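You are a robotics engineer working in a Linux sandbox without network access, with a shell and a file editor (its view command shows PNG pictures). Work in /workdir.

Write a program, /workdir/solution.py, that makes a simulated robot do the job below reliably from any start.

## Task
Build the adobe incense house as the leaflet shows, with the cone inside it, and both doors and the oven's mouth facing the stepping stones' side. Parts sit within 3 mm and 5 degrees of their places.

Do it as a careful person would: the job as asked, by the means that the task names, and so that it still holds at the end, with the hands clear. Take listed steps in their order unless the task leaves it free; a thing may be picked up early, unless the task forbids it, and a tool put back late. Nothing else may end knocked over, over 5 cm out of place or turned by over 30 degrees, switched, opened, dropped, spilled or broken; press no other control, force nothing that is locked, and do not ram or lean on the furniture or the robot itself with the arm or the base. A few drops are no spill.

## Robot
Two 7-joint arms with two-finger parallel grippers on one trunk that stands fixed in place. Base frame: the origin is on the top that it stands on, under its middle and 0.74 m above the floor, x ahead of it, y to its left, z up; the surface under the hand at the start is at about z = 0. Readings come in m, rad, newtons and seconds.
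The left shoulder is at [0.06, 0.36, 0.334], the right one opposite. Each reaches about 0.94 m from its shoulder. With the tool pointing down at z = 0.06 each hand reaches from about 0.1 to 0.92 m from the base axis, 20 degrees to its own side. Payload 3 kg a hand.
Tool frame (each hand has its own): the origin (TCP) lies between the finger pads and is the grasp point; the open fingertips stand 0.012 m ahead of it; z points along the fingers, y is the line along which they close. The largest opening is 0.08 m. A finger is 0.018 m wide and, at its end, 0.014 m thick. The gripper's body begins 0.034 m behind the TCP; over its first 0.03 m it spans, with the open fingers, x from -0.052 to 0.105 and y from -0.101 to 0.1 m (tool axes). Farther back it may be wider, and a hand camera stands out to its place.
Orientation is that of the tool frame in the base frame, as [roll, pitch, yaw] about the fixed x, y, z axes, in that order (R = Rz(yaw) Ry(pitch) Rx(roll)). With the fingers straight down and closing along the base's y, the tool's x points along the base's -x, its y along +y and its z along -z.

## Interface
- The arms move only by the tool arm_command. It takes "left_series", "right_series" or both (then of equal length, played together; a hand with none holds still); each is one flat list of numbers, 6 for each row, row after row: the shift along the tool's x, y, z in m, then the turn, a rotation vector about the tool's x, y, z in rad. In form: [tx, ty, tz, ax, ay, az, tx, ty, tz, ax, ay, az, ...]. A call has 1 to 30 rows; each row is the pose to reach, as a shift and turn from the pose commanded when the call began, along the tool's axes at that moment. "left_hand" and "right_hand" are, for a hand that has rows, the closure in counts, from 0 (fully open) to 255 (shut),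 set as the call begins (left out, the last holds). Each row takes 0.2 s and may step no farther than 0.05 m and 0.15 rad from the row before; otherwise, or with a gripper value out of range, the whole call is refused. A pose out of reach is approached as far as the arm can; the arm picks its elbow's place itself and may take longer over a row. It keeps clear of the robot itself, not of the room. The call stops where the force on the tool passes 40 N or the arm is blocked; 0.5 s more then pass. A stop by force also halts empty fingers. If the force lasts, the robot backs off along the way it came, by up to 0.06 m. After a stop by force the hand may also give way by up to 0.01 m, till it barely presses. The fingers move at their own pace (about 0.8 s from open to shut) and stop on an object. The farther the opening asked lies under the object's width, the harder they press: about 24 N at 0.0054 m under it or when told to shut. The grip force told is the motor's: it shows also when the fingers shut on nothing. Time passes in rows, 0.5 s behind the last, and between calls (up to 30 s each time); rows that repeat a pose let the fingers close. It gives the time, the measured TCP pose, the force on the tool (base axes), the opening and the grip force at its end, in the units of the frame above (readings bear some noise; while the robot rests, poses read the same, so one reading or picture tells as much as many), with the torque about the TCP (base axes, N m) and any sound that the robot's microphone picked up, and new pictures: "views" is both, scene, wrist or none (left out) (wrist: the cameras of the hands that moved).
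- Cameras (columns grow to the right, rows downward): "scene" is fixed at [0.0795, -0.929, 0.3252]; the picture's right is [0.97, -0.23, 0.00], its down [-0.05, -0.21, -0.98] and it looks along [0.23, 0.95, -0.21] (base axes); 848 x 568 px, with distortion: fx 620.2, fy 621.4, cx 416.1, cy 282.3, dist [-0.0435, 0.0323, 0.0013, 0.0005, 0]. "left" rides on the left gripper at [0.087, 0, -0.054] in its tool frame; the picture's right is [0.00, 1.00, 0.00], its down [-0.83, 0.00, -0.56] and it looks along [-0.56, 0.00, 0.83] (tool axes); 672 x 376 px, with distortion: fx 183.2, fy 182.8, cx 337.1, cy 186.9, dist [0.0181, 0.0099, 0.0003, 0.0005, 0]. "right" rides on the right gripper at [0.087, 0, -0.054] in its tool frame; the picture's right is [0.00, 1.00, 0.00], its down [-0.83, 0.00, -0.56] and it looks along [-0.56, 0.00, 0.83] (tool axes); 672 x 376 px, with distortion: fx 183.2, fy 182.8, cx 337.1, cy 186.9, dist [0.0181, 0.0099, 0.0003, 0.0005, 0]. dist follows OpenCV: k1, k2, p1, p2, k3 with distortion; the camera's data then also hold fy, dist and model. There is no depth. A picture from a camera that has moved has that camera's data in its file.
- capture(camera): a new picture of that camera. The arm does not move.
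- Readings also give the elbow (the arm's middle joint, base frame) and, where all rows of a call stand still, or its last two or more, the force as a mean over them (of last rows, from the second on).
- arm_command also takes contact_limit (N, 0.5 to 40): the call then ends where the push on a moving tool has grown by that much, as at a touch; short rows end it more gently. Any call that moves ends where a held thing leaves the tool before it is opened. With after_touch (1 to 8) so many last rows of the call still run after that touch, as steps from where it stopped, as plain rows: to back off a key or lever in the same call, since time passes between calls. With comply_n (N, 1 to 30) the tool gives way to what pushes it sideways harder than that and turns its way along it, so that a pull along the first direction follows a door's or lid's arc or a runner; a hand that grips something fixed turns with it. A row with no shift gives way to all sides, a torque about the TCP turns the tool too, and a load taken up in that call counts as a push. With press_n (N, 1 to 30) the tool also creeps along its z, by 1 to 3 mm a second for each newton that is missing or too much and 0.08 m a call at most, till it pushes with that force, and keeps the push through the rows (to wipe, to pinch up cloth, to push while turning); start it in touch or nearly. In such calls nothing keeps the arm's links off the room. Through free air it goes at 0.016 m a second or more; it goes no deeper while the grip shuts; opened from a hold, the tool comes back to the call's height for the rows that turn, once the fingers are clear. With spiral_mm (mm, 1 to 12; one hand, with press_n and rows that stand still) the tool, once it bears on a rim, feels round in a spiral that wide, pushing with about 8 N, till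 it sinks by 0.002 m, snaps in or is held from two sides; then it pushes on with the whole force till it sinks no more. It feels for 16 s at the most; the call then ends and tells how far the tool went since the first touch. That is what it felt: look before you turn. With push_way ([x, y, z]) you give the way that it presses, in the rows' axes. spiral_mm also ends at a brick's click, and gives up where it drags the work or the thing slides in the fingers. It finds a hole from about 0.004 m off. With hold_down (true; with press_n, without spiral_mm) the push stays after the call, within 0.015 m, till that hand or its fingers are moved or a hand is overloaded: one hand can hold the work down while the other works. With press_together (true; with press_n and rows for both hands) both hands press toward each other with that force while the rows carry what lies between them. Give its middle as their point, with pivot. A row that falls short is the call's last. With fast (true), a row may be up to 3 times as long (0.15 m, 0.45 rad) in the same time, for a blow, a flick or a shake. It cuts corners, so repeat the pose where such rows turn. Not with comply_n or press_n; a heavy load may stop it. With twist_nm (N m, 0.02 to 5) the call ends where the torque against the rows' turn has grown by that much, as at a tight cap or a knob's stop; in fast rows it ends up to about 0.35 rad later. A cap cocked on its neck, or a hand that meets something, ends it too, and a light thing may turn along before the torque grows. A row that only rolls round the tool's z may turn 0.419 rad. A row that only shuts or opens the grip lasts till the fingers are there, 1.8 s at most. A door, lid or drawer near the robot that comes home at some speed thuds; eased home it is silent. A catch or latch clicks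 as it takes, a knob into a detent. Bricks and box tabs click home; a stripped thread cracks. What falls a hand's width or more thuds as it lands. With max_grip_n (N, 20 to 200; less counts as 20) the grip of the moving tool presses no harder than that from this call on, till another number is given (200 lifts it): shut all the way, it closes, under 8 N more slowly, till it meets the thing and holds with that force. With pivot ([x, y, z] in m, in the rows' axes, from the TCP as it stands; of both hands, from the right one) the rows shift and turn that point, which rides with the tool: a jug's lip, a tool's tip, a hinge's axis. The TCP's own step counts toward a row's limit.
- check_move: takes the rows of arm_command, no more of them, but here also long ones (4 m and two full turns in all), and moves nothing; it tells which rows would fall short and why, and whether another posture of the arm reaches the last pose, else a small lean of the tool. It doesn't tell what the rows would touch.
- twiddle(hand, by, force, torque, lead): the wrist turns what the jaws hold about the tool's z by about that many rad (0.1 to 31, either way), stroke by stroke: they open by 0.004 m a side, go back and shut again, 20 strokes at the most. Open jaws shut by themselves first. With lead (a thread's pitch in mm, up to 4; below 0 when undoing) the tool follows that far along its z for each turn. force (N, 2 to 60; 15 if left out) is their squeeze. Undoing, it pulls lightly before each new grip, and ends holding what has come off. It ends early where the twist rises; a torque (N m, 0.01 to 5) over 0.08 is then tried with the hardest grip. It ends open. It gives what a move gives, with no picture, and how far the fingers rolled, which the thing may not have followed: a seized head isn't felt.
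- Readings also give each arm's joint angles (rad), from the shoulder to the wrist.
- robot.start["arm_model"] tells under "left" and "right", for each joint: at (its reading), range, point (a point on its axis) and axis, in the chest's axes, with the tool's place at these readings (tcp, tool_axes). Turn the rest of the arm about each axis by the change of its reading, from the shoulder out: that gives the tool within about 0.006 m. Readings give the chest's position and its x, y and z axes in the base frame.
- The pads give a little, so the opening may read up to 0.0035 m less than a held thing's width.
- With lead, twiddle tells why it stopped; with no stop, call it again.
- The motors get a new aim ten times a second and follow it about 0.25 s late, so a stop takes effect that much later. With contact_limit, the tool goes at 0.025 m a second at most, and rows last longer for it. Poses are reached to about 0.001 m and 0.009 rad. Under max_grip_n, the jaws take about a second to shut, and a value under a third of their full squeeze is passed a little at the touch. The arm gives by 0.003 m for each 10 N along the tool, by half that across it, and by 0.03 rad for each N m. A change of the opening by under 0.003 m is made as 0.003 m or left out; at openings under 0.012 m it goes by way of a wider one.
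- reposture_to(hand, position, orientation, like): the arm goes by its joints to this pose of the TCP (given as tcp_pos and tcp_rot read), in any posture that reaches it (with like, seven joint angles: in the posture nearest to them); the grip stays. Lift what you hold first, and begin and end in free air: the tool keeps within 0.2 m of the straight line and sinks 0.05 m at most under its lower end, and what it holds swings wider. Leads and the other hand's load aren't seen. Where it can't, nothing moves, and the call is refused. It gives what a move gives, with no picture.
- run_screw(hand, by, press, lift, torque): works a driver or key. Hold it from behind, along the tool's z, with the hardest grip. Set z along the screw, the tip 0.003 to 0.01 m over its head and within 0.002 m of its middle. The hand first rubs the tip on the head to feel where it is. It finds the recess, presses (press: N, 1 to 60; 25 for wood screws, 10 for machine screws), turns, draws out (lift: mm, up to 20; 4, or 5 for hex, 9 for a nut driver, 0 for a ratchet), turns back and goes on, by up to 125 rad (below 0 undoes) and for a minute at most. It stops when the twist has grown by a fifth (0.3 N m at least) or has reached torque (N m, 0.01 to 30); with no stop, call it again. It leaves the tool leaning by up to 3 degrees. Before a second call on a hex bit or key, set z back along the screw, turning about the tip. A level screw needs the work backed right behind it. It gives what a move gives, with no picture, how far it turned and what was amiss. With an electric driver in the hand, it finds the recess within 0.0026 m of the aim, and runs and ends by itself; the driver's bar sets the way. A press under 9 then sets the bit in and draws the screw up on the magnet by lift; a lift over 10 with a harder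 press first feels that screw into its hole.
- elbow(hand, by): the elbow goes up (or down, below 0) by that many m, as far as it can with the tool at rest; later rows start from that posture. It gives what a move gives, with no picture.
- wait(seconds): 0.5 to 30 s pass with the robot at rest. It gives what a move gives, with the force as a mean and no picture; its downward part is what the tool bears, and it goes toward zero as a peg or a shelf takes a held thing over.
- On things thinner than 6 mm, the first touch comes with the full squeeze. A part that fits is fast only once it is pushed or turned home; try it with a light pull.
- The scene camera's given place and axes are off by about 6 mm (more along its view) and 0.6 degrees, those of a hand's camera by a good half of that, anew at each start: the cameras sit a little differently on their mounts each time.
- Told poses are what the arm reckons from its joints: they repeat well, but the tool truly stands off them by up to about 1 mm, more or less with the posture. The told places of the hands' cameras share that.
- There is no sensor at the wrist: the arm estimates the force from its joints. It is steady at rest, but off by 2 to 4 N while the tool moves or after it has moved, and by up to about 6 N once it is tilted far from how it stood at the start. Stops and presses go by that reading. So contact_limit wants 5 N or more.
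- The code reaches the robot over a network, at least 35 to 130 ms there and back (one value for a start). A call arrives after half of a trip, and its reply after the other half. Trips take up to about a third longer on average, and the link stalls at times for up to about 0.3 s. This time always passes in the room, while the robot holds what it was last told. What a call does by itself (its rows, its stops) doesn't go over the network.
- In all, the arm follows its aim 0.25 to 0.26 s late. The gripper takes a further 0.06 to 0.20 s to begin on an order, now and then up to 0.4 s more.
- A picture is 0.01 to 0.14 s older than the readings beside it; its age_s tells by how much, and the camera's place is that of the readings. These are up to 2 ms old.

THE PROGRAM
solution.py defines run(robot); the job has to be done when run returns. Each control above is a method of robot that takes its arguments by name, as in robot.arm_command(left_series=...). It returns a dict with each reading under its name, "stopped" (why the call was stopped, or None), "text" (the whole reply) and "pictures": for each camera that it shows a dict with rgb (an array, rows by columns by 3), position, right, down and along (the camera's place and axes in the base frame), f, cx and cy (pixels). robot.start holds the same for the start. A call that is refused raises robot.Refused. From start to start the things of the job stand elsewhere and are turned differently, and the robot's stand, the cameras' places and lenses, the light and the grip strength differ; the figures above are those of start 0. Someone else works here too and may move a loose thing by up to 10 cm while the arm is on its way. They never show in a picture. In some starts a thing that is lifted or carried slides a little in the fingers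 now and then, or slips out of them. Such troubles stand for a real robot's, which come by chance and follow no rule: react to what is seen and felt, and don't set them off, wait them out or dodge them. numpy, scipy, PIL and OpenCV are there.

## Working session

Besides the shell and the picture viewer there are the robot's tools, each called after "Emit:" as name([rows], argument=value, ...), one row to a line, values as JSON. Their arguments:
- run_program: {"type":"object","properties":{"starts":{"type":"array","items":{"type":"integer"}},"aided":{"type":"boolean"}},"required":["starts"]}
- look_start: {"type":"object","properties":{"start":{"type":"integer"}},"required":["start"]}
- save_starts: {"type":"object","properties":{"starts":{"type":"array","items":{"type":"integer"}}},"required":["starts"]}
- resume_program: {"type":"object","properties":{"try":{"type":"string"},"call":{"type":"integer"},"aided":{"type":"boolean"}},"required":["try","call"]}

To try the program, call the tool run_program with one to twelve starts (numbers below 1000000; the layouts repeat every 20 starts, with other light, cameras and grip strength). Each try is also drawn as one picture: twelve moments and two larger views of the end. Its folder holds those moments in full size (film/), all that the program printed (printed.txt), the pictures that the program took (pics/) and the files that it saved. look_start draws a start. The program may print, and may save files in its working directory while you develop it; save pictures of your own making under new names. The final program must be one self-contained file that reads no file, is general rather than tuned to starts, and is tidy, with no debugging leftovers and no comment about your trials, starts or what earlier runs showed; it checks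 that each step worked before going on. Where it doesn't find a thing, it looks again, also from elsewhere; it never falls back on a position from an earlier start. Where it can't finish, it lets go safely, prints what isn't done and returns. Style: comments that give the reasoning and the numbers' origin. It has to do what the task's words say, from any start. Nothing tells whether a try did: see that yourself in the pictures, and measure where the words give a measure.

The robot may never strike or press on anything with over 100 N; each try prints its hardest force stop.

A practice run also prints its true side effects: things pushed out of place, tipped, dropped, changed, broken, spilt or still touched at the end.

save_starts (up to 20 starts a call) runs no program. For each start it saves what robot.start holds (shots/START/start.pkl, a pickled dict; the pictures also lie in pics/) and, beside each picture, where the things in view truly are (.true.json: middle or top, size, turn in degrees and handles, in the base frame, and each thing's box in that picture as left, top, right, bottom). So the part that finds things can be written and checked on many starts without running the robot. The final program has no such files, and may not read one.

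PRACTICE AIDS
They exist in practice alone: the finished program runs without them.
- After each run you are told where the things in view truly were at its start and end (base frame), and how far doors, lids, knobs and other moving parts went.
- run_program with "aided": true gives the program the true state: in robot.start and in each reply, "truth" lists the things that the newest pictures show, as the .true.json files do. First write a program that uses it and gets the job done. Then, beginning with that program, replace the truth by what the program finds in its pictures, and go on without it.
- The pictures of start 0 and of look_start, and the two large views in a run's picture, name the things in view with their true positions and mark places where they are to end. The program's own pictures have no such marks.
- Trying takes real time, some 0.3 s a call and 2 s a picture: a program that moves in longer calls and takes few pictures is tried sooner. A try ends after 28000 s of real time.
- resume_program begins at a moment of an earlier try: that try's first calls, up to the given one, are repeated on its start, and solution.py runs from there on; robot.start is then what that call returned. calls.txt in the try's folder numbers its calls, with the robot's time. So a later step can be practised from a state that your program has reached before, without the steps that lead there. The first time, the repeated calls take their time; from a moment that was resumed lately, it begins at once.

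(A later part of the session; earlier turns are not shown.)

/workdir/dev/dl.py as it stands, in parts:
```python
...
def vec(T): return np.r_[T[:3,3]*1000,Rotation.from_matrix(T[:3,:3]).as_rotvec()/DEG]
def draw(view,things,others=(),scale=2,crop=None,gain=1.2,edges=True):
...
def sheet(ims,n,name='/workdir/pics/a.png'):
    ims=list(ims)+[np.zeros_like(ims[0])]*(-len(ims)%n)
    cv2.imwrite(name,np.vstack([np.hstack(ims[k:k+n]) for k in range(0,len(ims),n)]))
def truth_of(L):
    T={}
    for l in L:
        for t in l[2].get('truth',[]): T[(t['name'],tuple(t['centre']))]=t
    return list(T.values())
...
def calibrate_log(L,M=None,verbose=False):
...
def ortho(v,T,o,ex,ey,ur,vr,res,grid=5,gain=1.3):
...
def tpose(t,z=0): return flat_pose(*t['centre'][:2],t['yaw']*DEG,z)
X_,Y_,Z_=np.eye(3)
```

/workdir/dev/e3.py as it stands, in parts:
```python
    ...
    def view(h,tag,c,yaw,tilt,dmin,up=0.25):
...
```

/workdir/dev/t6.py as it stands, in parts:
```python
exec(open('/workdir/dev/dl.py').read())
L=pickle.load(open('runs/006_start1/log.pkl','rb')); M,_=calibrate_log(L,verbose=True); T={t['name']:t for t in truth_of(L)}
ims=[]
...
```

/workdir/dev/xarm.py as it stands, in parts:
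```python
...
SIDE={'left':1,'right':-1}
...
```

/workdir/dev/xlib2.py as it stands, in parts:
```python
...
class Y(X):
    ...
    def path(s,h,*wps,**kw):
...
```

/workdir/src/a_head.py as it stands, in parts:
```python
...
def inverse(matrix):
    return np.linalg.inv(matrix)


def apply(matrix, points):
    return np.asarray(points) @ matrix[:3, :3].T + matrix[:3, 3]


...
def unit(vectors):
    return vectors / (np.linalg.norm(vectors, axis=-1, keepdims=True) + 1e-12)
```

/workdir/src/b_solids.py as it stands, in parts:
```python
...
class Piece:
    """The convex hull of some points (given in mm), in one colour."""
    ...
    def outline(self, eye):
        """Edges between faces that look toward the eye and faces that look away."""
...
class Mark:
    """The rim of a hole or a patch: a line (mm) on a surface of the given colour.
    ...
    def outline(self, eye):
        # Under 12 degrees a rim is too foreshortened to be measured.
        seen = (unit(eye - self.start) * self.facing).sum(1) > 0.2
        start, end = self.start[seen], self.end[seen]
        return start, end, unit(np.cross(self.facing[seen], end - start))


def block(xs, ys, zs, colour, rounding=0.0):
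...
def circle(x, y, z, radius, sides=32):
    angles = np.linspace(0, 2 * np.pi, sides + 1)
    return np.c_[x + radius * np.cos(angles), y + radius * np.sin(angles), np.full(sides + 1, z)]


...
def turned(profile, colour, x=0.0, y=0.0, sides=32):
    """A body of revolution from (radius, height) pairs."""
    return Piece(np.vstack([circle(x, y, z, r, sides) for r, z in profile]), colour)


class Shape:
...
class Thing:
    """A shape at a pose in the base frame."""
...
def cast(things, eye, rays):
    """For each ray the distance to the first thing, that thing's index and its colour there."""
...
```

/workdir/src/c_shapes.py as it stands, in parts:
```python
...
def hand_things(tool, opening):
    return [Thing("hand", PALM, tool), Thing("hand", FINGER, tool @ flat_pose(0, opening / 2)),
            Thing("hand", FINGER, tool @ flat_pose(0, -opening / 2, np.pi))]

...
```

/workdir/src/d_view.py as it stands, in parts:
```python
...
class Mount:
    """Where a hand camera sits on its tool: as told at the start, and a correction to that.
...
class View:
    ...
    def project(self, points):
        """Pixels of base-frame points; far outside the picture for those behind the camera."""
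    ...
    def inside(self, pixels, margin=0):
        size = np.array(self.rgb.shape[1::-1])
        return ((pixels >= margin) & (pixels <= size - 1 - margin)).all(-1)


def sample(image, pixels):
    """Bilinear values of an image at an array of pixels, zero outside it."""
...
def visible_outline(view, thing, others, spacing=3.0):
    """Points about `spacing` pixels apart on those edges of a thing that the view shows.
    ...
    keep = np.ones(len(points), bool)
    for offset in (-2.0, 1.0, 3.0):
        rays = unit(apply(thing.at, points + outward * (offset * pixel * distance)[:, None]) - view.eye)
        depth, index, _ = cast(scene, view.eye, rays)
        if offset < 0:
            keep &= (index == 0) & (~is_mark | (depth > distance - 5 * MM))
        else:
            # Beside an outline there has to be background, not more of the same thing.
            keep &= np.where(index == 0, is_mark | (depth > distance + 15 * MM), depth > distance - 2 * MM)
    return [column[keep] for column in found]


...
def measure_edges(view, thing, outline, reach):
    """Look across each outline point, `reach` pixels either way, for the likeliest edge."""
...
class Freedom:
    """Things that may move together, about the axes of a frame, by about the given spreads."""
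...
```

View /workdir/pics/a.png

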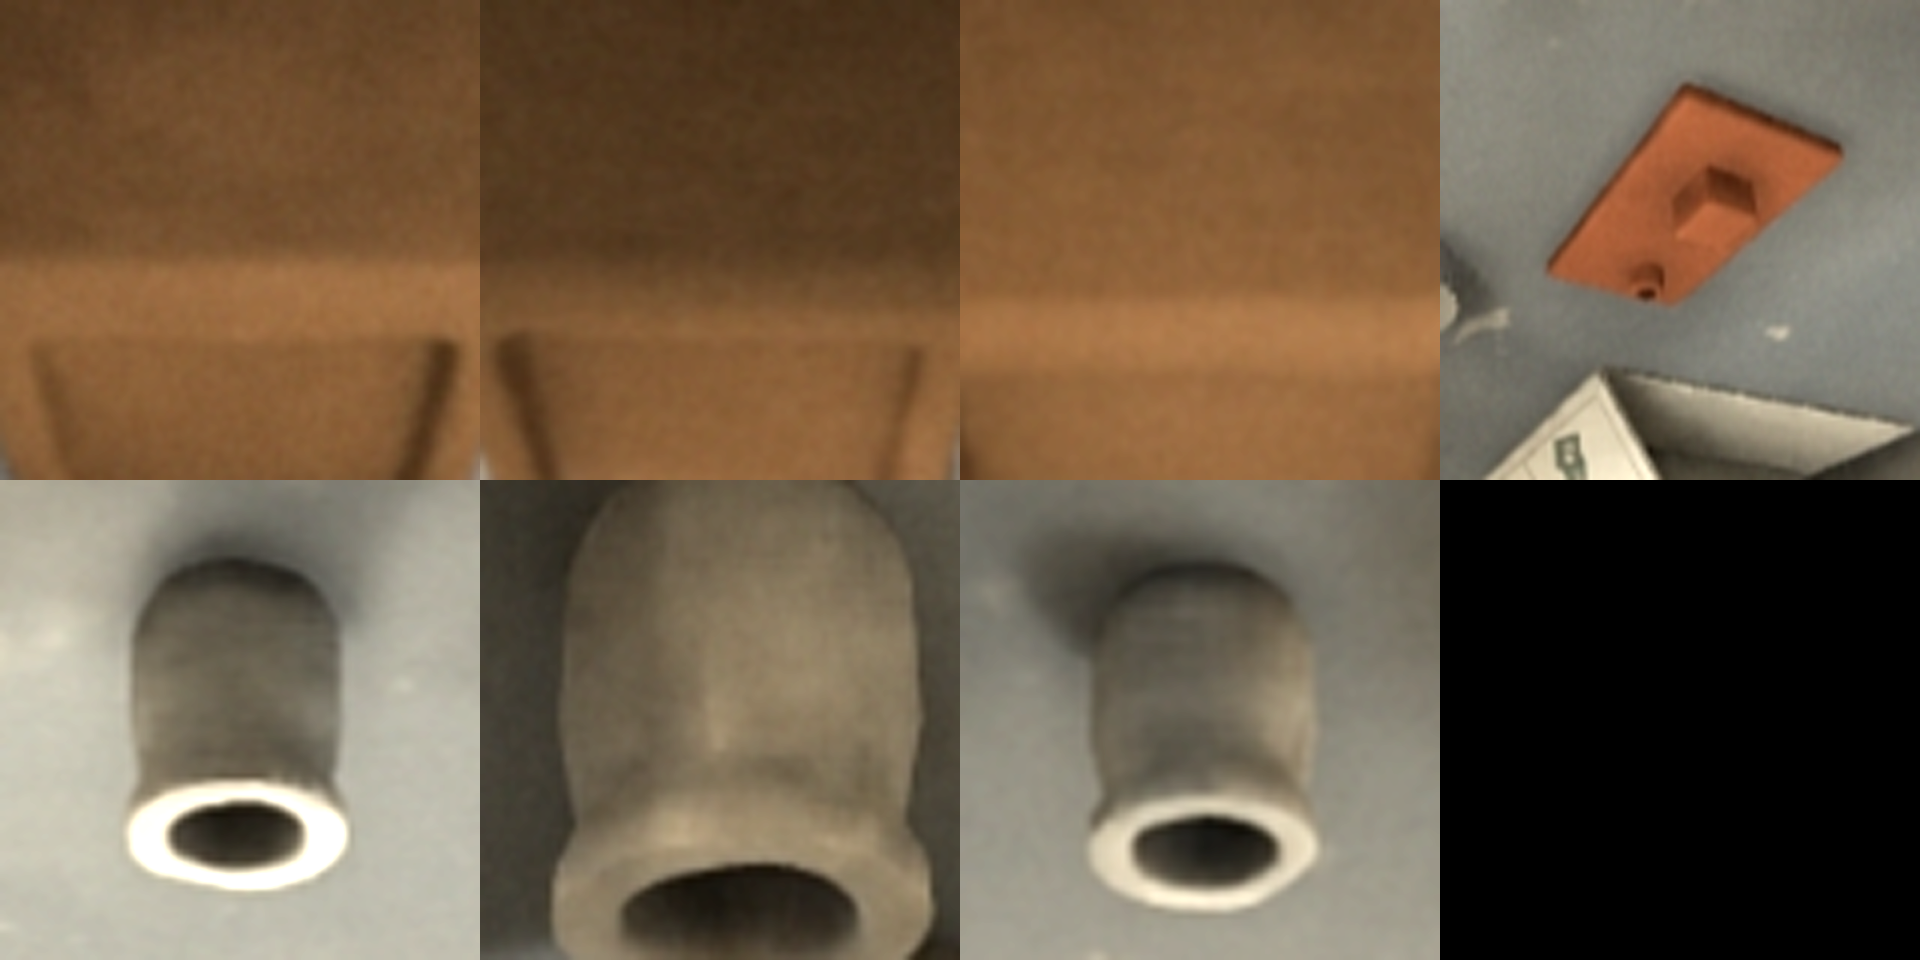

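```bash
cd /workdir && cat > dev/mkcache.py <<'E'
# calibrated views of every survey log, cached
exec(open('/workdir/dev/dl.py').read())
import os
C={}
for f in sorted(glob.glob('runs/00[6789]_*/log.pkl')):
    L=pickle.load(open(f,'rb')); M,_=calibrate_log(L)
    C[f]=({h:M[h].error for h in M},truth_of(L))
    print(f[5:-8],[vec(M[h].error).round(1).tolist() for h in M],len(C[f][1]))
pickle.dump(C,open('dev/cache.pkl','wb'))
E
python3 dev/mkcache.py
cat >> dev/dl.py <<'E'
def load(f,tags=None,calibrated=True):
    C=pickle.load(open('/workdir/dev/cache.pkl','rb')); L=pickle.load(open(f,'rb'))
    M={h:Mount([r for _,hh,r in L if hh==h and h in r['pictures']][0],h) for h in SIDE}
    if calibrated:
        for h in M: M[h].error=C[f][0][h]
    V=[]
    for tag,h,r in L:
        if h in r['pictures'] and (tags is None or tag in tags):
            v=View(r,h,M[h]); v.tag=tag; V.append(v)
    return V,C[f][1]
LOGS=sorted(glob.glob('runs/00[789]_*/log.pkl'))
E
python3 - <<'E'
import pickle
C=pickle.load(open('/workdir/dev/cache.pkl','rb'))
S={}
for f,(e,T) in C.items():
    for t in T: S.setdefault((t['name'],tuple(t['size']),tuple(t['foot_top_z'])),[]).append(t['centre'])
import numpy as np
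for k,v in S.items(): print(k,len(v),np.min(v,0)[:2],np.max(v,0)[:2])
E
```

```text
006_start1 [[-0.9, 4.0, -2.3, 0.1, 0.0, -0.1], [-0.0, 0.9, -1.9, 0.4, 0.0, 0.1]] 19
007_start13 [[-0.2, -1.0, 3.0, -0.0, 0.3, -0.3], [-0.2, 0.4, 1.6, 0.1, -0.2, -0.2]] 20
007_start14 [[-0.9, -2.7, 3.0, -0.1, 0.2, -0.1], [-0.4, -0.5, 5.3, 0.2, 0.4, 0.0]] 20
007_start2 [[0.6, 1.2, -7.5, 0.2, -0.1, 0.0], [3.3, 0.9, -4.1, -0.2, -0.1, -0.1]] 22
007_start7 [[1.5, 0.5, 4.3, -0.3, 0.2, 0.0], [-0.8, 0.4, 3.1, 0.2, 0.1, -0.1]] 21
008_start0 [[2.3, 0.5, 0.3, 0.2, -0.3, -0.2], [-0.1, -2.9, -4.8, -0.2, 0.1, -0.3]] 21
008_start10 [[-2.9, -1.5, 2.3, 0.1, -0.3, 0.2], [-0.7, -2.2, -9.1, 0.4, 0.1, -0.2]] 21
008_start4 [[-1.2, 0.8, -3.9, -0.2, 0.2, -0.2], [-1.8, -0.7, 11.0, 0.3, -0.0, -0.2]] 21
009_start21 [[3.7, 3.6, -1.1, 0.1, 0.4, 0.1], [0.7, 2.9, -1.8, 0.3, 0.1, -0.2]] 21
009_start23 [[-0.9, -1.0, -5.6, 0.2, 0.2, -0.3], [7.0, 1.8, 12.1, -0.0, 0.1, 0.2]] 20
009_start25 [[-0.5, 1.1, 1.8, -0.6, 0.4, -0.3], [-2.6, -1.1, 2.1, -0.2, -0.1, -0.2]] 22
009_start26 [[0.7, 1.9, -7.1, -0.2, 0.0, -0.1], [2.1, 3.6, -5.8, 0.1, 0.0, 0.3]] 22
009_start28 [[-4.1, 1.9, 6.7, 0.1, 0.0, -0.1], [1.4, 0.6, -5.1, -0.0, 0.2, 0.1]] 21
009_start29 [[0.4, 2.3, 3.1, -0.0, -0.2, -0.0], [0.8, 0.4, 0.2, -0.2, -0.2, -0.5]] 20
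009_start31 [[-2.5, -2.1, 5.3, -0.1, -0.1, -0.3], [-0.4, 2.8, -6.4, -0.3, -0.0, -0.1]] 20
009_start32 [[-1.6, -0.6, 0.7, 0.2, 0.3, 0.4], [-1.5, 5.1, -2.9, -0.3, 0.0, -0.1]] 21
009_start35 [[-0.7, 2.0, 5.5, -0.2, -0.0, -0.5], [0.5, 1.5, 10.8, 0.2, 0.3, 0.3]] 20
009_start36 [[3.1, -0.6, -6.1, 0.5, -0.1, -0.0], [-1.1, 4.0, 7.7, 0.1, 0.2, 0.1]] 20
009_start37 [[-4.1, 2.1, -0.0, 0.0, 0.3, -0.2], [2.0, 2.3, 4.2, 0.1, 0.1, -0.0]] 21
009_start38 [[-1.3, 2.1, 5.6, -0.1, -0.3, -0.0], [0.1, 5.5, -2.5, 0.3, 0.2, -0.5]] 20
('clay yard plinth', (0.21, 0.136, 0.014), (0.0, 0.014)) 20 [ 0.192 -0.13 ] [0.318 0.036]
('door wall', (0.112, 0.01, 0.066), (0.009, 0.076)) 20 [0.247 0.073] [0.39  0.304]
('plain wall', (0.112, 0.01, 0.066), (0.009, 0.076)) 20 [0.291 0.073] [0.434 0.301]
('short wall', (0.054, 0.01, 0.066), (0.009, 0.076)) 40 [0.332 0.037] [0.482 0.333]
('roof beam', (0.104, 0.01, 0.01), (0.014, 0.024)) 60 [ 0.131 -0.366] [ 0.371 -0.145]
('flat roof', (0.09, 0.054, 0.021), (0.0, 0.021)) 20 [ 0.3 -0.4] [0.515 0.016]
('upper room', (0.042, 0.036, 0.032), (0.0, 0.033)) 20 [ 0.121 -0.225] [0.478 0.375]
('chimney pot', (0.022, 0.022, 0.026), (0.0, 0.026)) 20 [ 0.116 -0.396] [0.486 0.187]
('incense holder', (0.032, 0.032, 0.016), (0.0, 0.016)) 20 [ 0.071 -0.078] [0.499 0.426]
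('incense cone', (0.015, 0.015, 0.032), (0.0, 0.032)) 20 [ 0.11  -0.113] [0.533 0.349]
('dome oven', (0.042, 0.042, 0.04), (0.0, 0.04)) 20 [ 0.073 -0.386] [0.475 0.107]
('clay cactus', (0.033, 0.026, 0.068), (0.0, 0.068)) 20 [ 0.057 -0.328] [0.522 0.053]
('ribbed drying board', (0.11, 0.084, 0.014), (0.0, 0.014)) 20 [ 0.153 -0.334] [ 0.361 -0.182]
('slotted drying block', (0.14, 0.128, 0.015), (0.0, 0.015)) 20 [0.291 0.073] [0.434 0.301]
('extruder barrel', (0.051, 0.051, 0.1), (0.0, 0.1)) 20 [ 0.335 -0.52 ] [ 0.435 -0.37 ]
('adobe house leaflet', (0.42, 0.193, 0.265), (0.0, 0.265)) 20 [ 0.526 -0.23 ] [0.642 0.037]
('candle', (0.013, 0.013, 0.062), (0.009, 0.071)) 18 [0.247 0.559] [0.347 0.709]
('coil die', (0.034, 0.034, 0.009), (0.018, 0.027)) 8 [ 0.424 -0.56 ] [ 0.424 -0.46 ]
('extruder leaflet', (0.42, 0.193, 0.265), (0.0, 0.265)) 5 [ 0.534 -0.775] [ 0.634 -0.625]
('catch tray', (0.056, 0.1, 0.03), (0.0, 0.03)) 2 [ 0.315 -0.467] [ 0.315 -0.367]
```

```bash
cd /workdir && cat > dev/pshapes.py <<'E'
def rod(a,b,r,colour):
    ball=np.vstack([circle(0,0,r*np.sin(t),r*np.cos(t),12) for t in np.linspace(-1.3,1.3,6)])
    return Piece(np.vstack([ball+a,ball+b]),colour)
def front_rect(xs,zs,y):
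    return np.array([(xs[0],y,zs[0]),(xs[1],y,zs[0]),(xs[1],y,zs[1]),(xs[0],y,zs[1]),(xs[0],y,zs[0])])
def p_wall(p,tab=35,door=False):
    L,t,top,nb,r,n0,n1,n2=p
    P=[block((-L,L),(-t,t),(0,nb),'adobe',r),block((-tab,tab),(-t,t),(-6.5,5),'adobe',0.5)]
    P+=[block(xs,(-t,t),(30,top),'adobe',r) for xs in((-L,-n2),(-n1,-n0),(n0,n1),(n2,L))]
    M=[]
    if door:
        for xs,zs in(((-33.5,-11),(1.5,35.5)),((15,34.5),(13.5,33.5))):
            P.append(block(xs,(-t-1,-t+1),zs,'teal')); M.append(Mark(front_rect(xs,zs,-t-1),(0,-1,0),'adobe'))
    return Shape(P,M)
def p_short(p):
    L,t,top,r=p
    return Shape([block((-L,L),(-t,t),(0,top),'adobe',r),block((-15,15),(-t,t),(-6.5,5),'adobe',0.5)])
def p_beam(p):
    L,t,top,r=p
    return Shape([block((-L,L),(-t,t),(0,top),'timber',r)])
def p_roof(p):
    a,b,h,r=p
    return Shape([block((-a,a),(-b,b),(0,h),'tile',r),block((-27,-9),(-9,9),(3,21),'tile',1),turned([(5,3),(5,14)],'tile',25,4)])
def p_room(p):
    a,b,h,r=p
    return Shape([block((-a,a),(-b,b),(0,h),'adobe',r)])
def p_chimney(p):
    r0,r1,z1,r2,z2,r3,z3,r4,h,bore=p
    return Shape([turned([(r0-0.7,0),(r0,1),(r1,z1),(r2,z2)],'cream'),turned([(r2,z2),(r3,z3),(r4,h)],'cream')],[Mark(circle(0,0,h,bore),UP,'cream')])
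def p_holder(p):
    R,h,r,bore=p
    return Shape([turned([(R-r,0),(R,r),(R,h-r),(R-r,h)],'blue')],[Mark(circle(0,0,h,bore),UP,'blue')])
def p_cone(p):
    r,z,r1,h=p
    return Shape([turned([(r,0),(r,z),(r1,h)],'soot')])
def mouth(R,z0,h,w,zc,zt):
    a=np.linspace(0,np.pi,13); xz=np.r_[[(w,1)],np.c_[w*np.cos(a),zc+(zt-zc)*np.sin(a)],[(-w,1)]]
    rad=R*np.sqrt(1-(np.maximum(xz[:,1]-z0,0)/(h-z0))**2); y=-np.sqrt(rad**2-xz[:,0]**2)
    line=np.c_[xz[:,0],y,xz[:,1]]
    return Mark(line,unit(line*(1,1,0)),'cream')
def p_oven(p):
    R,z0,h,w,zc,zt=p
    a=np.linspace(0,1.5,9)
    return Shape([turned([(R,0)]+list(zip(R*np.cos(a),z0+(h-z0)*np.sin(a))),'cream')],[mouth(*p)])
def p_cactus(p):
    R,hp,r,h,ra,xa,a0,a1,b0,b1=p
    return Shape([turned([(R-.7,0),(R,1),(R,hp)],'tile'),rod((0,0,15),(0,0,h-r),r,'green'),
      rod((0,0,a0),(xa,0,a0),ra,'green'),rod((xa,0,a0),(xa,0,a1),ra,'green'),rod((0,0,b0),(-xa,0,b0),ra,'green'),rod((-xa,0,b0),(-xa,0,b1),ra,'green')])
def p_slab(p):
    a,b,h,r=p
    return Shape([block((-a,a),(-b,b),(0,h),'wood',r)])
def p_board(p):
    a,b,h,y,w,l=p
    return Shape([block((-a,a),(-b,b),(0,h),'wood',0.5)]+[block((-l,l),(s*y-w,s*y+w),(0,14),'wood',0.5) for s in(1,-1)])
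PS={'door wall':(lambda p:p_wall(p,35,True),[55.5,5,60,40,1.5,6,20,32],15.5),'plain wall':(lambda p:p_wall(p,25),[55.5,5,60,40,1.5,6,20,32],15.5),
 'short wall':(p_short,[27,5,60,1.5],15.5),'roof beam':(p_beam,[52,5,10,1.5],14),'flat roof':(p_roof,[45,27,6,1],0),'upper room':(p_room,[21,18,32,2],0),
 'chimney pot':(p_chimney,[11,11,12,9,20,10.5,23,10,26,6.5],0),'incense holder':(p_holder,[16,16,1,8.3],0),'incense cone':(p_cone,[7.5,16,1.3,32],0),
 'dome oven':(p_oven,[21,14,40,7.3,14,21],0),'clay cactus':(p_cactus,[13,20,6.2,68,3.7,12.8,43,55,37,48],0),
 'slotted drying block':(p_slab,[70,64,15,1],0),'ribbed drying board':(p_board,[55,42,8,35,3,55],0),'clay yard plinth':(lambda p:PLINTH,[],0)}
import os
if os.path.exists('/workdir/dev/pfit.pkl'):
    for k,v in pickle.load(open('/workdir/dev/pfit.pkl','rb')).items():
        if len(v)==len(PS[k][1]): PS[k]=(PS[k][0],v,PS[k][2])
SH0={k:m(p) for k,(m,p,z) in PS.items()}
def scene_of(T): return [Thing(t['name'],SH0[t['name']],tpose(t,PS[t['name']][2]*MM)) for t in T if t['name'] in PS]
E
cat > dev/sfit.py <<'E'
exec(open('/workdir/dev/dl.py').read()); exec(open('/workdir/dev/pshapes.py').read())
from scipy.spatial import cKDTree
def dense(view,shape,at):
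    eye=apply(inverse(at),view.eye); out=[]
    for it in shape.pieces+shape.marks:
        s,e,o=it.outline(eye)
        if not len(s): out.append(None); continue
        n=np.maximum((np.linalg.norm(e-s,axis=1)/0.0006).astype(int),2); i=np.repeat(np.arange(len(s)),n); u=np.concatenate([(np.arange(k)+.5)/k for k in n])
        out.append(view.project(apply(at,s[i]+u[:,None]*(e-s)[i])))
    return out
data=[load(f) for f in ['runs/006_start1/log.pkl']+LOGS]
res=pickle.load(open('dev/pfit.pkl','rb')) if os.path.exists('dev/pfit.pkl') else {}
for name in [k for k in PS if any(a in k for a in sys.argv[1:])]:
    make,p,z=PS[name]; p=np.array(p,float); p0=p.copy(); inst=[]
    for V,T in data:
        S=scene_of(T)
        for t in S:
            if t.name!=name: continue
            vs=sorted([v for v in V if v.inside(v.project(t.centre),10)],key=lambda v:np.linalg.norm(v.eye-t.centre))
            vs=[v for v in vs if np.linalg.norm(v.eye-t.centre)<0.3 and len(visible_outline(v,t,[u for u in S if u is not t])[0])>15][:4]
            if len(vs)>=2: inst.append((np.linalg.norm(vs[0].eye-t.centre),vs,t,[u for u in S if u is not t],t.at.copy()))
    inst=sorted(inst,key=lambda i:i[0])[:12]
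    for it in range(4):
        sh=make(p); shp=[make(p+0.2*e) for e in np.eye(len(p))]; J=[];R=[];W=[];sup=[]
        for _,vs,t,o,at0 in inst:
            t.shape=sh; fr=Freedom([t],t.at,(1e-3,1e-3,0.2e-3),(0,0,1*DEG)); fit(vs,[fr],o,reaches=(3,2)); sup.append(fr.support)
            for v in vs:
                ol=visible_outline(v,t,o)
                if not len(ol[0]): continue
                n,tg,w=measure_edges(v,t,ol,3 if it<2 else 2); px=v.project(apply(t.at,ol[0])); j=np.zeros((len(px),len(p)))
                for k,s2 in enumerate([sh]+shp):
                    D=dense(v,s2,t.at); d=np.zeros(len(px))
                    for num in set(ol[5]):
                        m=ol[5]==num
                        if D[num] is not None: d[m]=((D[num][cKDTree(D[num]).query(px[m])[1]]-px[m])*n[m]).sum(1)
                    if k==0: d0=d
                    else: j[:,k-1]=(d-d0)/0.2
                J.append(j);R.append(((tg-px)*n).sum(1));W.append(w)
        J,R,W=map(np.concatenate,(J,R,W)); d=np.zeros(len(p))
        for _ in range(5):
            w=W/(1+((R-J@d)/1.0)**2); H=(J.T*w)@J+np.eye(len(p))*3; d=np.linalg.solve(H,J.T@(w*R)-3*(p-p0))
        p+=d
    print(name,len(inst),p.round(1).tolist(),'sig',(np.diag(np.linalg.inv(H))**.5).round(1),'med',np.median(np.abs(R[W>0])).round(2),'sup',np.mean(sup).round(2),'dpos',np.std([vec(inverse(a)@t.at)[[0,1,5]] for _,_,t,_,a in inst],0),np.mean([vec(inverse(a)@t.at)[[0,1,5]] for _,_,t,_,a in inst],0),flush=True)
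    res[name]=p.tolist(); pickle.dump([draw(v,[t],o,scale=3,crop=(320,300)) for _,vs,t,o,_ in inst[:6] for v in vs[:1]],open(f'/tmp/im_{name}.pkl','wb'))
pickle.dump(res,open('dev/pfit.pkl','wb'))
E
time python3 dev/sfit.py wall beam roof room chimney incense oven cactus drying
```

```text
door wall 12 [55.9, 5.0, 60.2, 40.6, 1.7, 5.8, 20.5, 31.9] sig [0.1 0.  0.  0.1 0.1 0.1 0.1 0.1] med 0.43 sup 0.87 dpos [0.56 0.66 0.48] [-0.18 -0.04 -0.07]
plain wall 12 [56.1, 5.0, 60.3, 40.7, 2.0, 5.6, 20.8, 31.6] sig [0.  0.  0.  0.1 0.1 0.  0.  0. ] med 0.42 sup 0.87 dpos [0.4 0.4 0.3] [0.   0.04 0.09]
short wall 12 [26.9, 5.1, 60.2, 1.9] sig [0.  0.  0.  0.1] med 0.36 sup 0.92 dpos [0.64 0.39 0.68] [0.07 0.01 0.15]
roof beam 12 [52.4, 5.1, 10.0, 2.7] sig [0.1 0.  0.  0.1] med 0.3 sup 0.94 dpos [0.68 0.76 0.2 ] [-0.08 -0.35 -0.  ]
flat roof 9 [44.9, 27.0, 6.7, 2.0] sig [0.1 0.1 0.1 0.2] med 0.33 sup 0.9 dpos [0.48 0.56 0.31] [0.15 0.18 0.11]
upper room 12 [21.0, 17.9, 32.5, 1.7] sig [0.  0.  0.  0.1] med 0.35 sup 0.94 dpos [0.62 0.91 0.45] [-0.05 -0.3   0.25]
chimney pot 12 [10.5, 11.1, 12.2, 9.7, 19.8, 10.2, 23.0, 10.7, 26.0, 6.8] sig [0.  0.1 0.4 0.1 0.3 0.4 0.6 0.  0.  0. ] med 0.39 sup 0.9 dpos [0.4  0.66 0.08] [0.12 0.14 0.03]
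incense holder 11 [16.1, 15.8, 1.0, 8.4] sig [0. 0. 0. 0.] med 0.37 sup 0.91 dpos [0.57 0.55 0.14] [-0.05  0.09 -0.09]
incense cone 7 [7.3, 17.3, 1.3, 31.9] sig [0.  0.2 0.2 0.4] med 0.3 sup 0.95 dpos [0.5  0.42 0.07] [-0.6   0.16 -0.01]
dome oven 12 [20.9, 17.1, 40.1, 7.4, 15.4, 21.8] sig [0.  0.2 0.1 0.  0.3 0.1] med 0.49 sup 0.78 dpos [0.65 0.86 0.77] [-0.35  0.31  0.16]
clay cactus 12 [12.9, 20.4, 6.5, 68.9, 3.7, 12.8, 43.3, 55.4, 36.3, 48.2] sig [0.  0.1 0.  0.1 0.  0.  0.1 0.1 0.1 0.1] med 0.39 sup 0.91 dpos [0.64 0.61 0.26] [ 0.28 -0.02 -0.08]
slotted drying block 6 [69.5, 64.2, 15.6, 0.8] sig [0.1 0.1 0.1 0.2] med 0.22 sup 0.91 dpos [1.16 0.19 0.4 ] [ 0.83 -0.14 -0.09]
ribbed drying board 12 [55.0, 41.4, 6.2, 34.9, 1.3, 55.1] sig [0.  0.1 0.2 0.1 0.1 0.1] med 0.34 sup 0.85 dpos [0.6  0.78 0.24] [ 0.69 -0.33  0.02]
real	1m14.540s
user	1m13.879s
sys	0m1.019s
```

```bash
cd /workdir && cat > dev/t7.py <<'E'
exec(open('/workdir/dev/dl.py').read()); exec(open('/workdir/dev/pshapes.py').read())
data=[load(f) for f in ['runs/006_start1/log.pkl']+LOGS]
def avg(name,planes,maxd=0.3):
    acc=[[0,0] for _ in planes]
    for V,T in data:
        S=scene_of(T)
        for t in S:
            if t.name!=name: continue
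            o=[u for u in S if u is not t]
            vs=[v for v in V if v.inside(v.project(t.centre),10) and np.linalg.norm(v.eye-t.centre)<maxd]
            if len(vs)<2: continue
            fit(vs,[Freedom([t],t.at,(1e-3,1e-3,0.2e-3),(0,0,1*DEG))],o,reaches=(3,2))
            for v in vs:
                for a,(org,ex,ey,ur,vr,res) in zip(acc,planes):
                    e=apply(inverse(t.at),v.eye)-np.array(org)*MM; c=unit(e)@np.cross(ex,ey)
                    if c<0.35: continue
                    u,w=np.meshgrid(np.arange(ur[0],ur[1],res),np.arange(vr[1],vr[0],-res)); P=apply(t.at,(np.array(org)+u[...,None]*np.array(ex)+w[...,None]*np.array(ey))*MM)
                    uv=v.project(P); im=sample(v.rgb[...,::-1].astype('f'),uv)
                    q=P[::8,::8].reshape(-1,3); d,i,_=cast(o+hand_things(v.tool,v.opening),v.eye,unit(q-v.eye)); ok=(d>np.linalg.norm(q-v.eye,axis=1)-0.003).reshape(P[::8,::8].shape[:2])
                    ok=cv2.resize(ok.astype('f'),im.shape[1::-1])*v.inside(uv,2)*c/np.linalg.norm(e)**4
                    a[0]=a[0]+im*ok[...,None]; a[1]=a[1]+ok[...,None]
    out=[]
    for a,(org,ex,ey,ur,vr,res) in zip(acc,planes):
        im=np.clip(a[0]/(a[1]+1e-9)*1.5,0,255).astype('uint8'); ov=im.copy()
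        for g in np.arange(np.ceil(ur[0]/5),ur[1]/5)*5:
            x=int(round((g-ur[0])/res)); cv2.line(ov,(x,0),(x,999),(255,255,0),1); cv2.putText(im,f'{g:.0f}',(x+1,10),0,0.35,(0,255,255)) if g%10==0 else 0
        for g in np.arange(np.ceil(vr[0]/5),vr[1]/5)*5:
            y=int(round((vr[1]-g)/res)); cv2.line(ov,(0,y),(9999,y),(255,255,0),1); cv2.putText(im,f'{g:.0f}',(0,y-1),0,0.35,(0,255,255)) if g%10==0 else 0
        out.append(cv2.copyMakeBorder(np.maximum(cv2.addWeighted(im,0.85,ov,0.15,0),im),0,700,0,700,0)[:400,:640])
    return out
ims=avg('flat roof',[((0,0,z),X_,Y_,(-48,48),(-30,30),0.15) for z in(6.5,14,21)])
ims+=avg('door wall',[((0,-5.5,0),X_,Z_,(-60,60),(-5,65),0.19)])
ims+=avg('upper room',[((0,-18.3,0),X_,Z_,(-30,30),(-3,36),0.1)])
ims+=avg('clay yard plinth',[((0,0,14.5),X_,Y_,(-80,40),(-70,0),0.19)],0.2)
sheet(ims,3)
E
python3 dev/t7.py
```

```text
(no output)
```

View /workdir/pics/a.png

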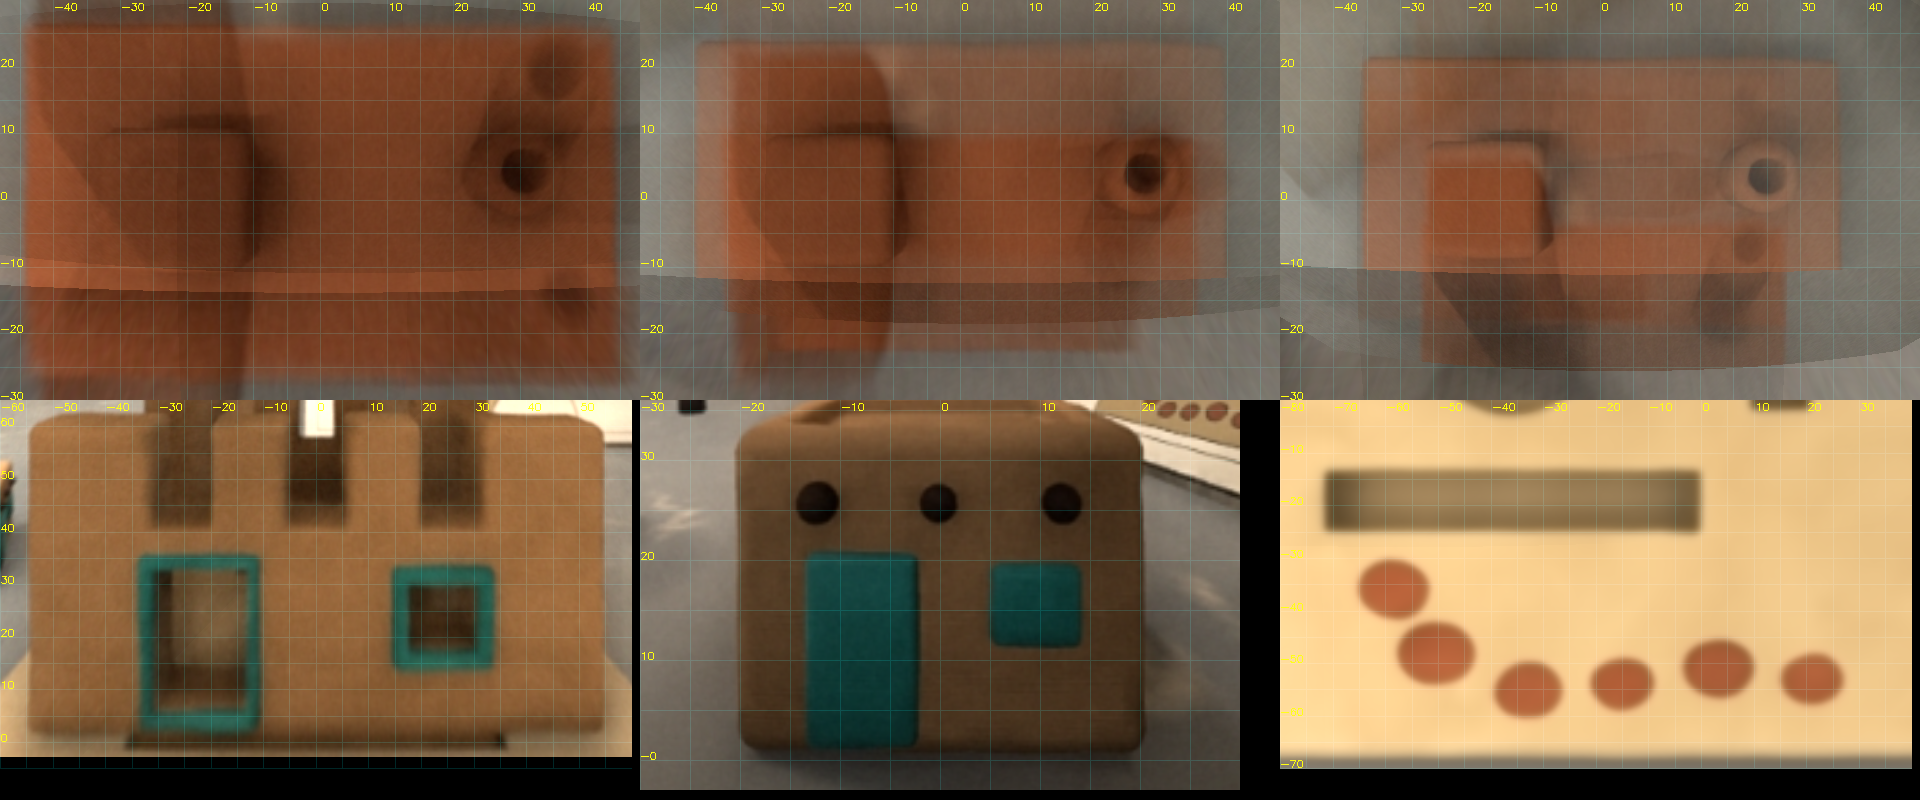

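```bash
cd /workdir && python3 - <<'E'
s=open('dev/pshapes.py').read()
s=s.replace("""    a,b,h,r=p
    return Shape([block((-a,a),(-b,b),(0,h),'tile',r),block((-27,-9),(-9,9),(3,21),'tile',1),turned([(5,3),(5,14)],'tile',25,4)])""",
"""    a,b,h,r,x0,x1,y0,y1,zt,sx,sy,sz,sr,hr=p
    return Shape([block((-a,a),(-b,b),(0,h),'tile',r),block((x0,x1),(y0,y1),(3,zt),'tile',1.2),turned([(sr,3),(sr,sz-1),(sr-1,sz)],'tile',sx,sy)],[Mark(circle(sx,sy,sz,hr),UP,'tile')])""")
s=s.replace("[45,27,6,1]","[45,27,6.3,1.5,-27,-9,-9,9,21,26.5,4,15,6,3]")
open('dev/pshapes.py','w').write(s)
E
sed 's/distance + 15 \* MM/distance + 1 * MM/' src/d_view.py > /tmp/dv.py
sed "s#^from scipy.spatial import cKDTree#from scipy.spatial import cKDTree; exec(open('/tmp/dv.py').read())#; s/\[:12\]/[:20]/" dev/sfit.py > /tmp/sf.py; python3 /tmp/sf.py flat; python3 /tmp/sf.py flat
python3 - <<'E'
exec(open('/workdir/dev/dl.py').read())
ims=[]
for n in ['flat roof','dome oven','chimney pot','roof beam','ribbed drying board']: ims+=(pickle.load(open(f'/tmp/im_{n}.pkl','rb'))*2)[:6]
sheet(ims,6)
E
```

```text
flat roof 9 [44.9, 26.9, 6.8, 2.0, -27.0, -9.4, -8.8, 9.0, 20.4, 27.1, 4.0, 15.5, 5.8, 3.0] sig [0.1 0.1 0.  0.1 0.  0.1 0.  0.1 0.  0.1 0.  0.1 0.  0.1] med 0.32 sup 0.91 dpos [0.48 0.61 0.27] [0.18 0.09 0.06]
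flat roof 9 [44.9, 26.9, 7.0, 2.3, -27.0, -9.4, -8.8, 9.0, 20.5, 27.2, 4.0, 15.7, 5.9, 3.0] sig [0.1 0.1 0.1 0.1 0.  0.1 0.  0.1 0.  0.1 0.1 0.1 0.  0.1] med 0.32 sup 0.92 dpos [0.47 0.55 0.28] [0.15 0.08 0.04]
```

View /workdir/pics/a.png

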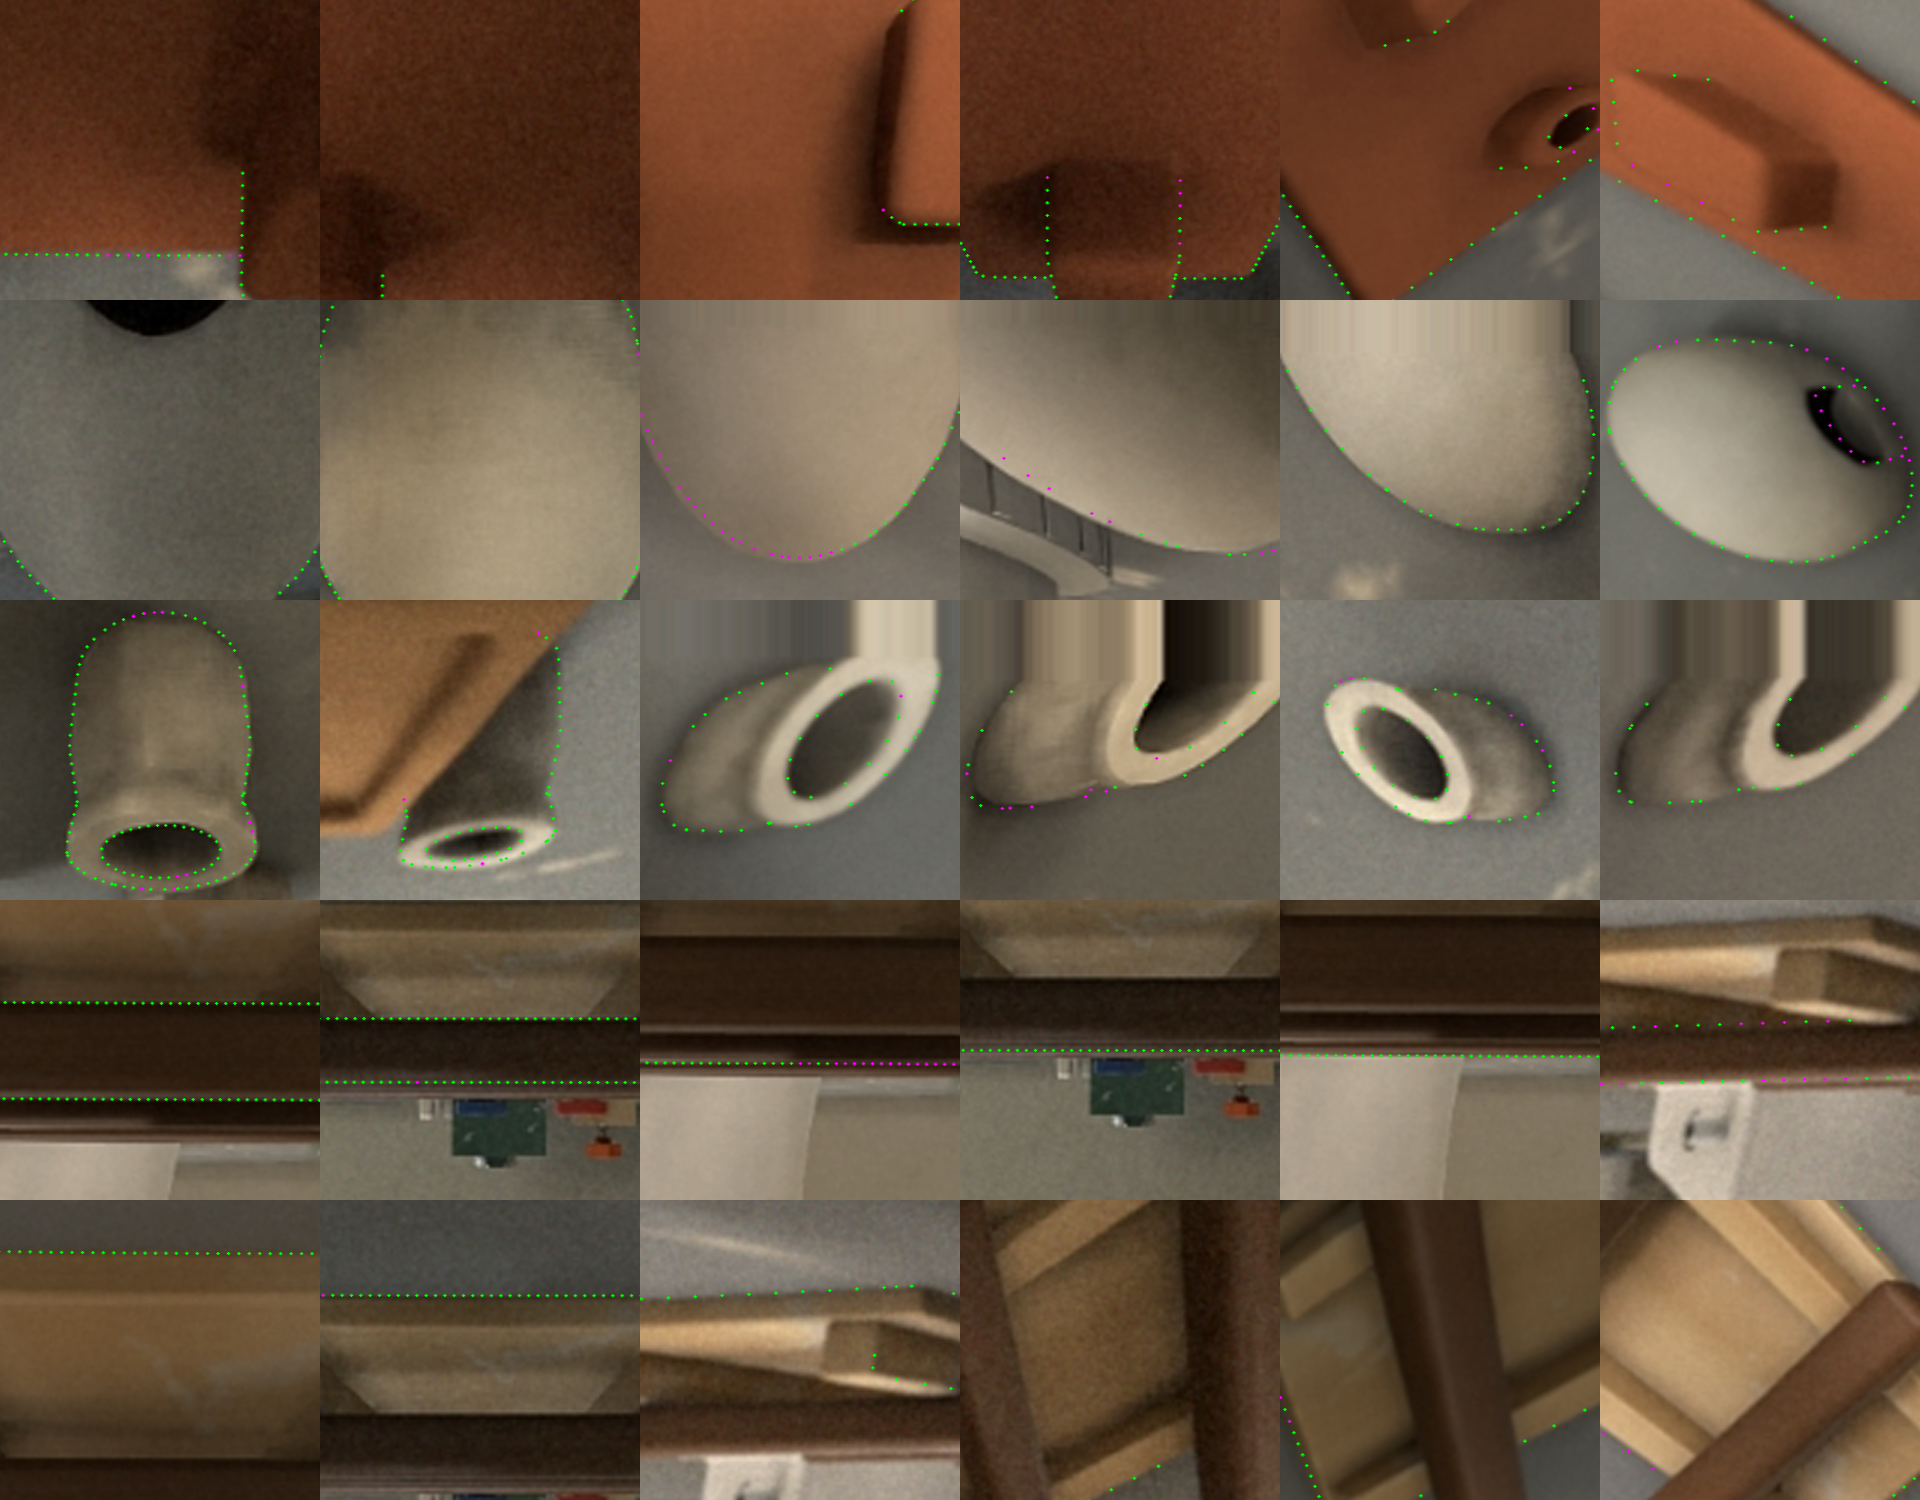

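```bash
cd /workdir
cat > dev/t8.py <<'E'
exec(open('/workdir/dev/dl.py').read()); exec(open('/workdir/dev/pshapes.py').read())
ims=[]
for f in LOGS[::5]:
    V,T=load(f); B=[t for t in T if 'barrel' in t['name']][0]; Tp=tpose(B)
    vs=sorted([v for v in V if v.inside(v.project(np.array(B['centre'])),50)],key=lambda v:np.linalg.norm(v.eye-B['centre']))
    for v in vs[1:3]:
        e=apply(inverse(Tp),v.eye)*1000; d=unit(np.r_[-e[:2],0]); ex=np.cross(d,Z_); print(e.round())
        ims.append(ortho(v,Tp,(0,0,0),ex,Z_,(-45,45),(-50,140),0.4))
S=[np.hstack(ims)]
V,T=load('runs/006_start1/log.pkl'); B=[t for t in T if 'ribbed' in t['name']][0]; Tp=tpose(B); ims=[]
vs=sorted([v for v in V if v.inside(v.project(np.array(B['centre'])),80) and v.eye[2]>0.1],key=lambda v:np.linalg.norm(v.eye-B['centre']))
for v in vs[:3]: ims.append(ortho(v,Tp,(0,0,14),X_,Y_,(-75,75),(-60,60),0.25))
S.append(np.hstack(ims)); w=max(s.shape[1] for s in S)
cv2.imwrite('pics/a.png',np.vstack([cv2.copyMakeBorder(s,0,0,0,w-s.shape[1],0) for s in S]))
E
python3 dev/t8.py
```

```text
[-191.  -41.  354.]
[-254. -191.  289.]
[ 41. -89. 275.]
[-222. -154.  105.]
[-92. -39. 362.]
[ 99. -85. 351.]
[-154.  -89.  280.]
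[100.  19. 335.]
```

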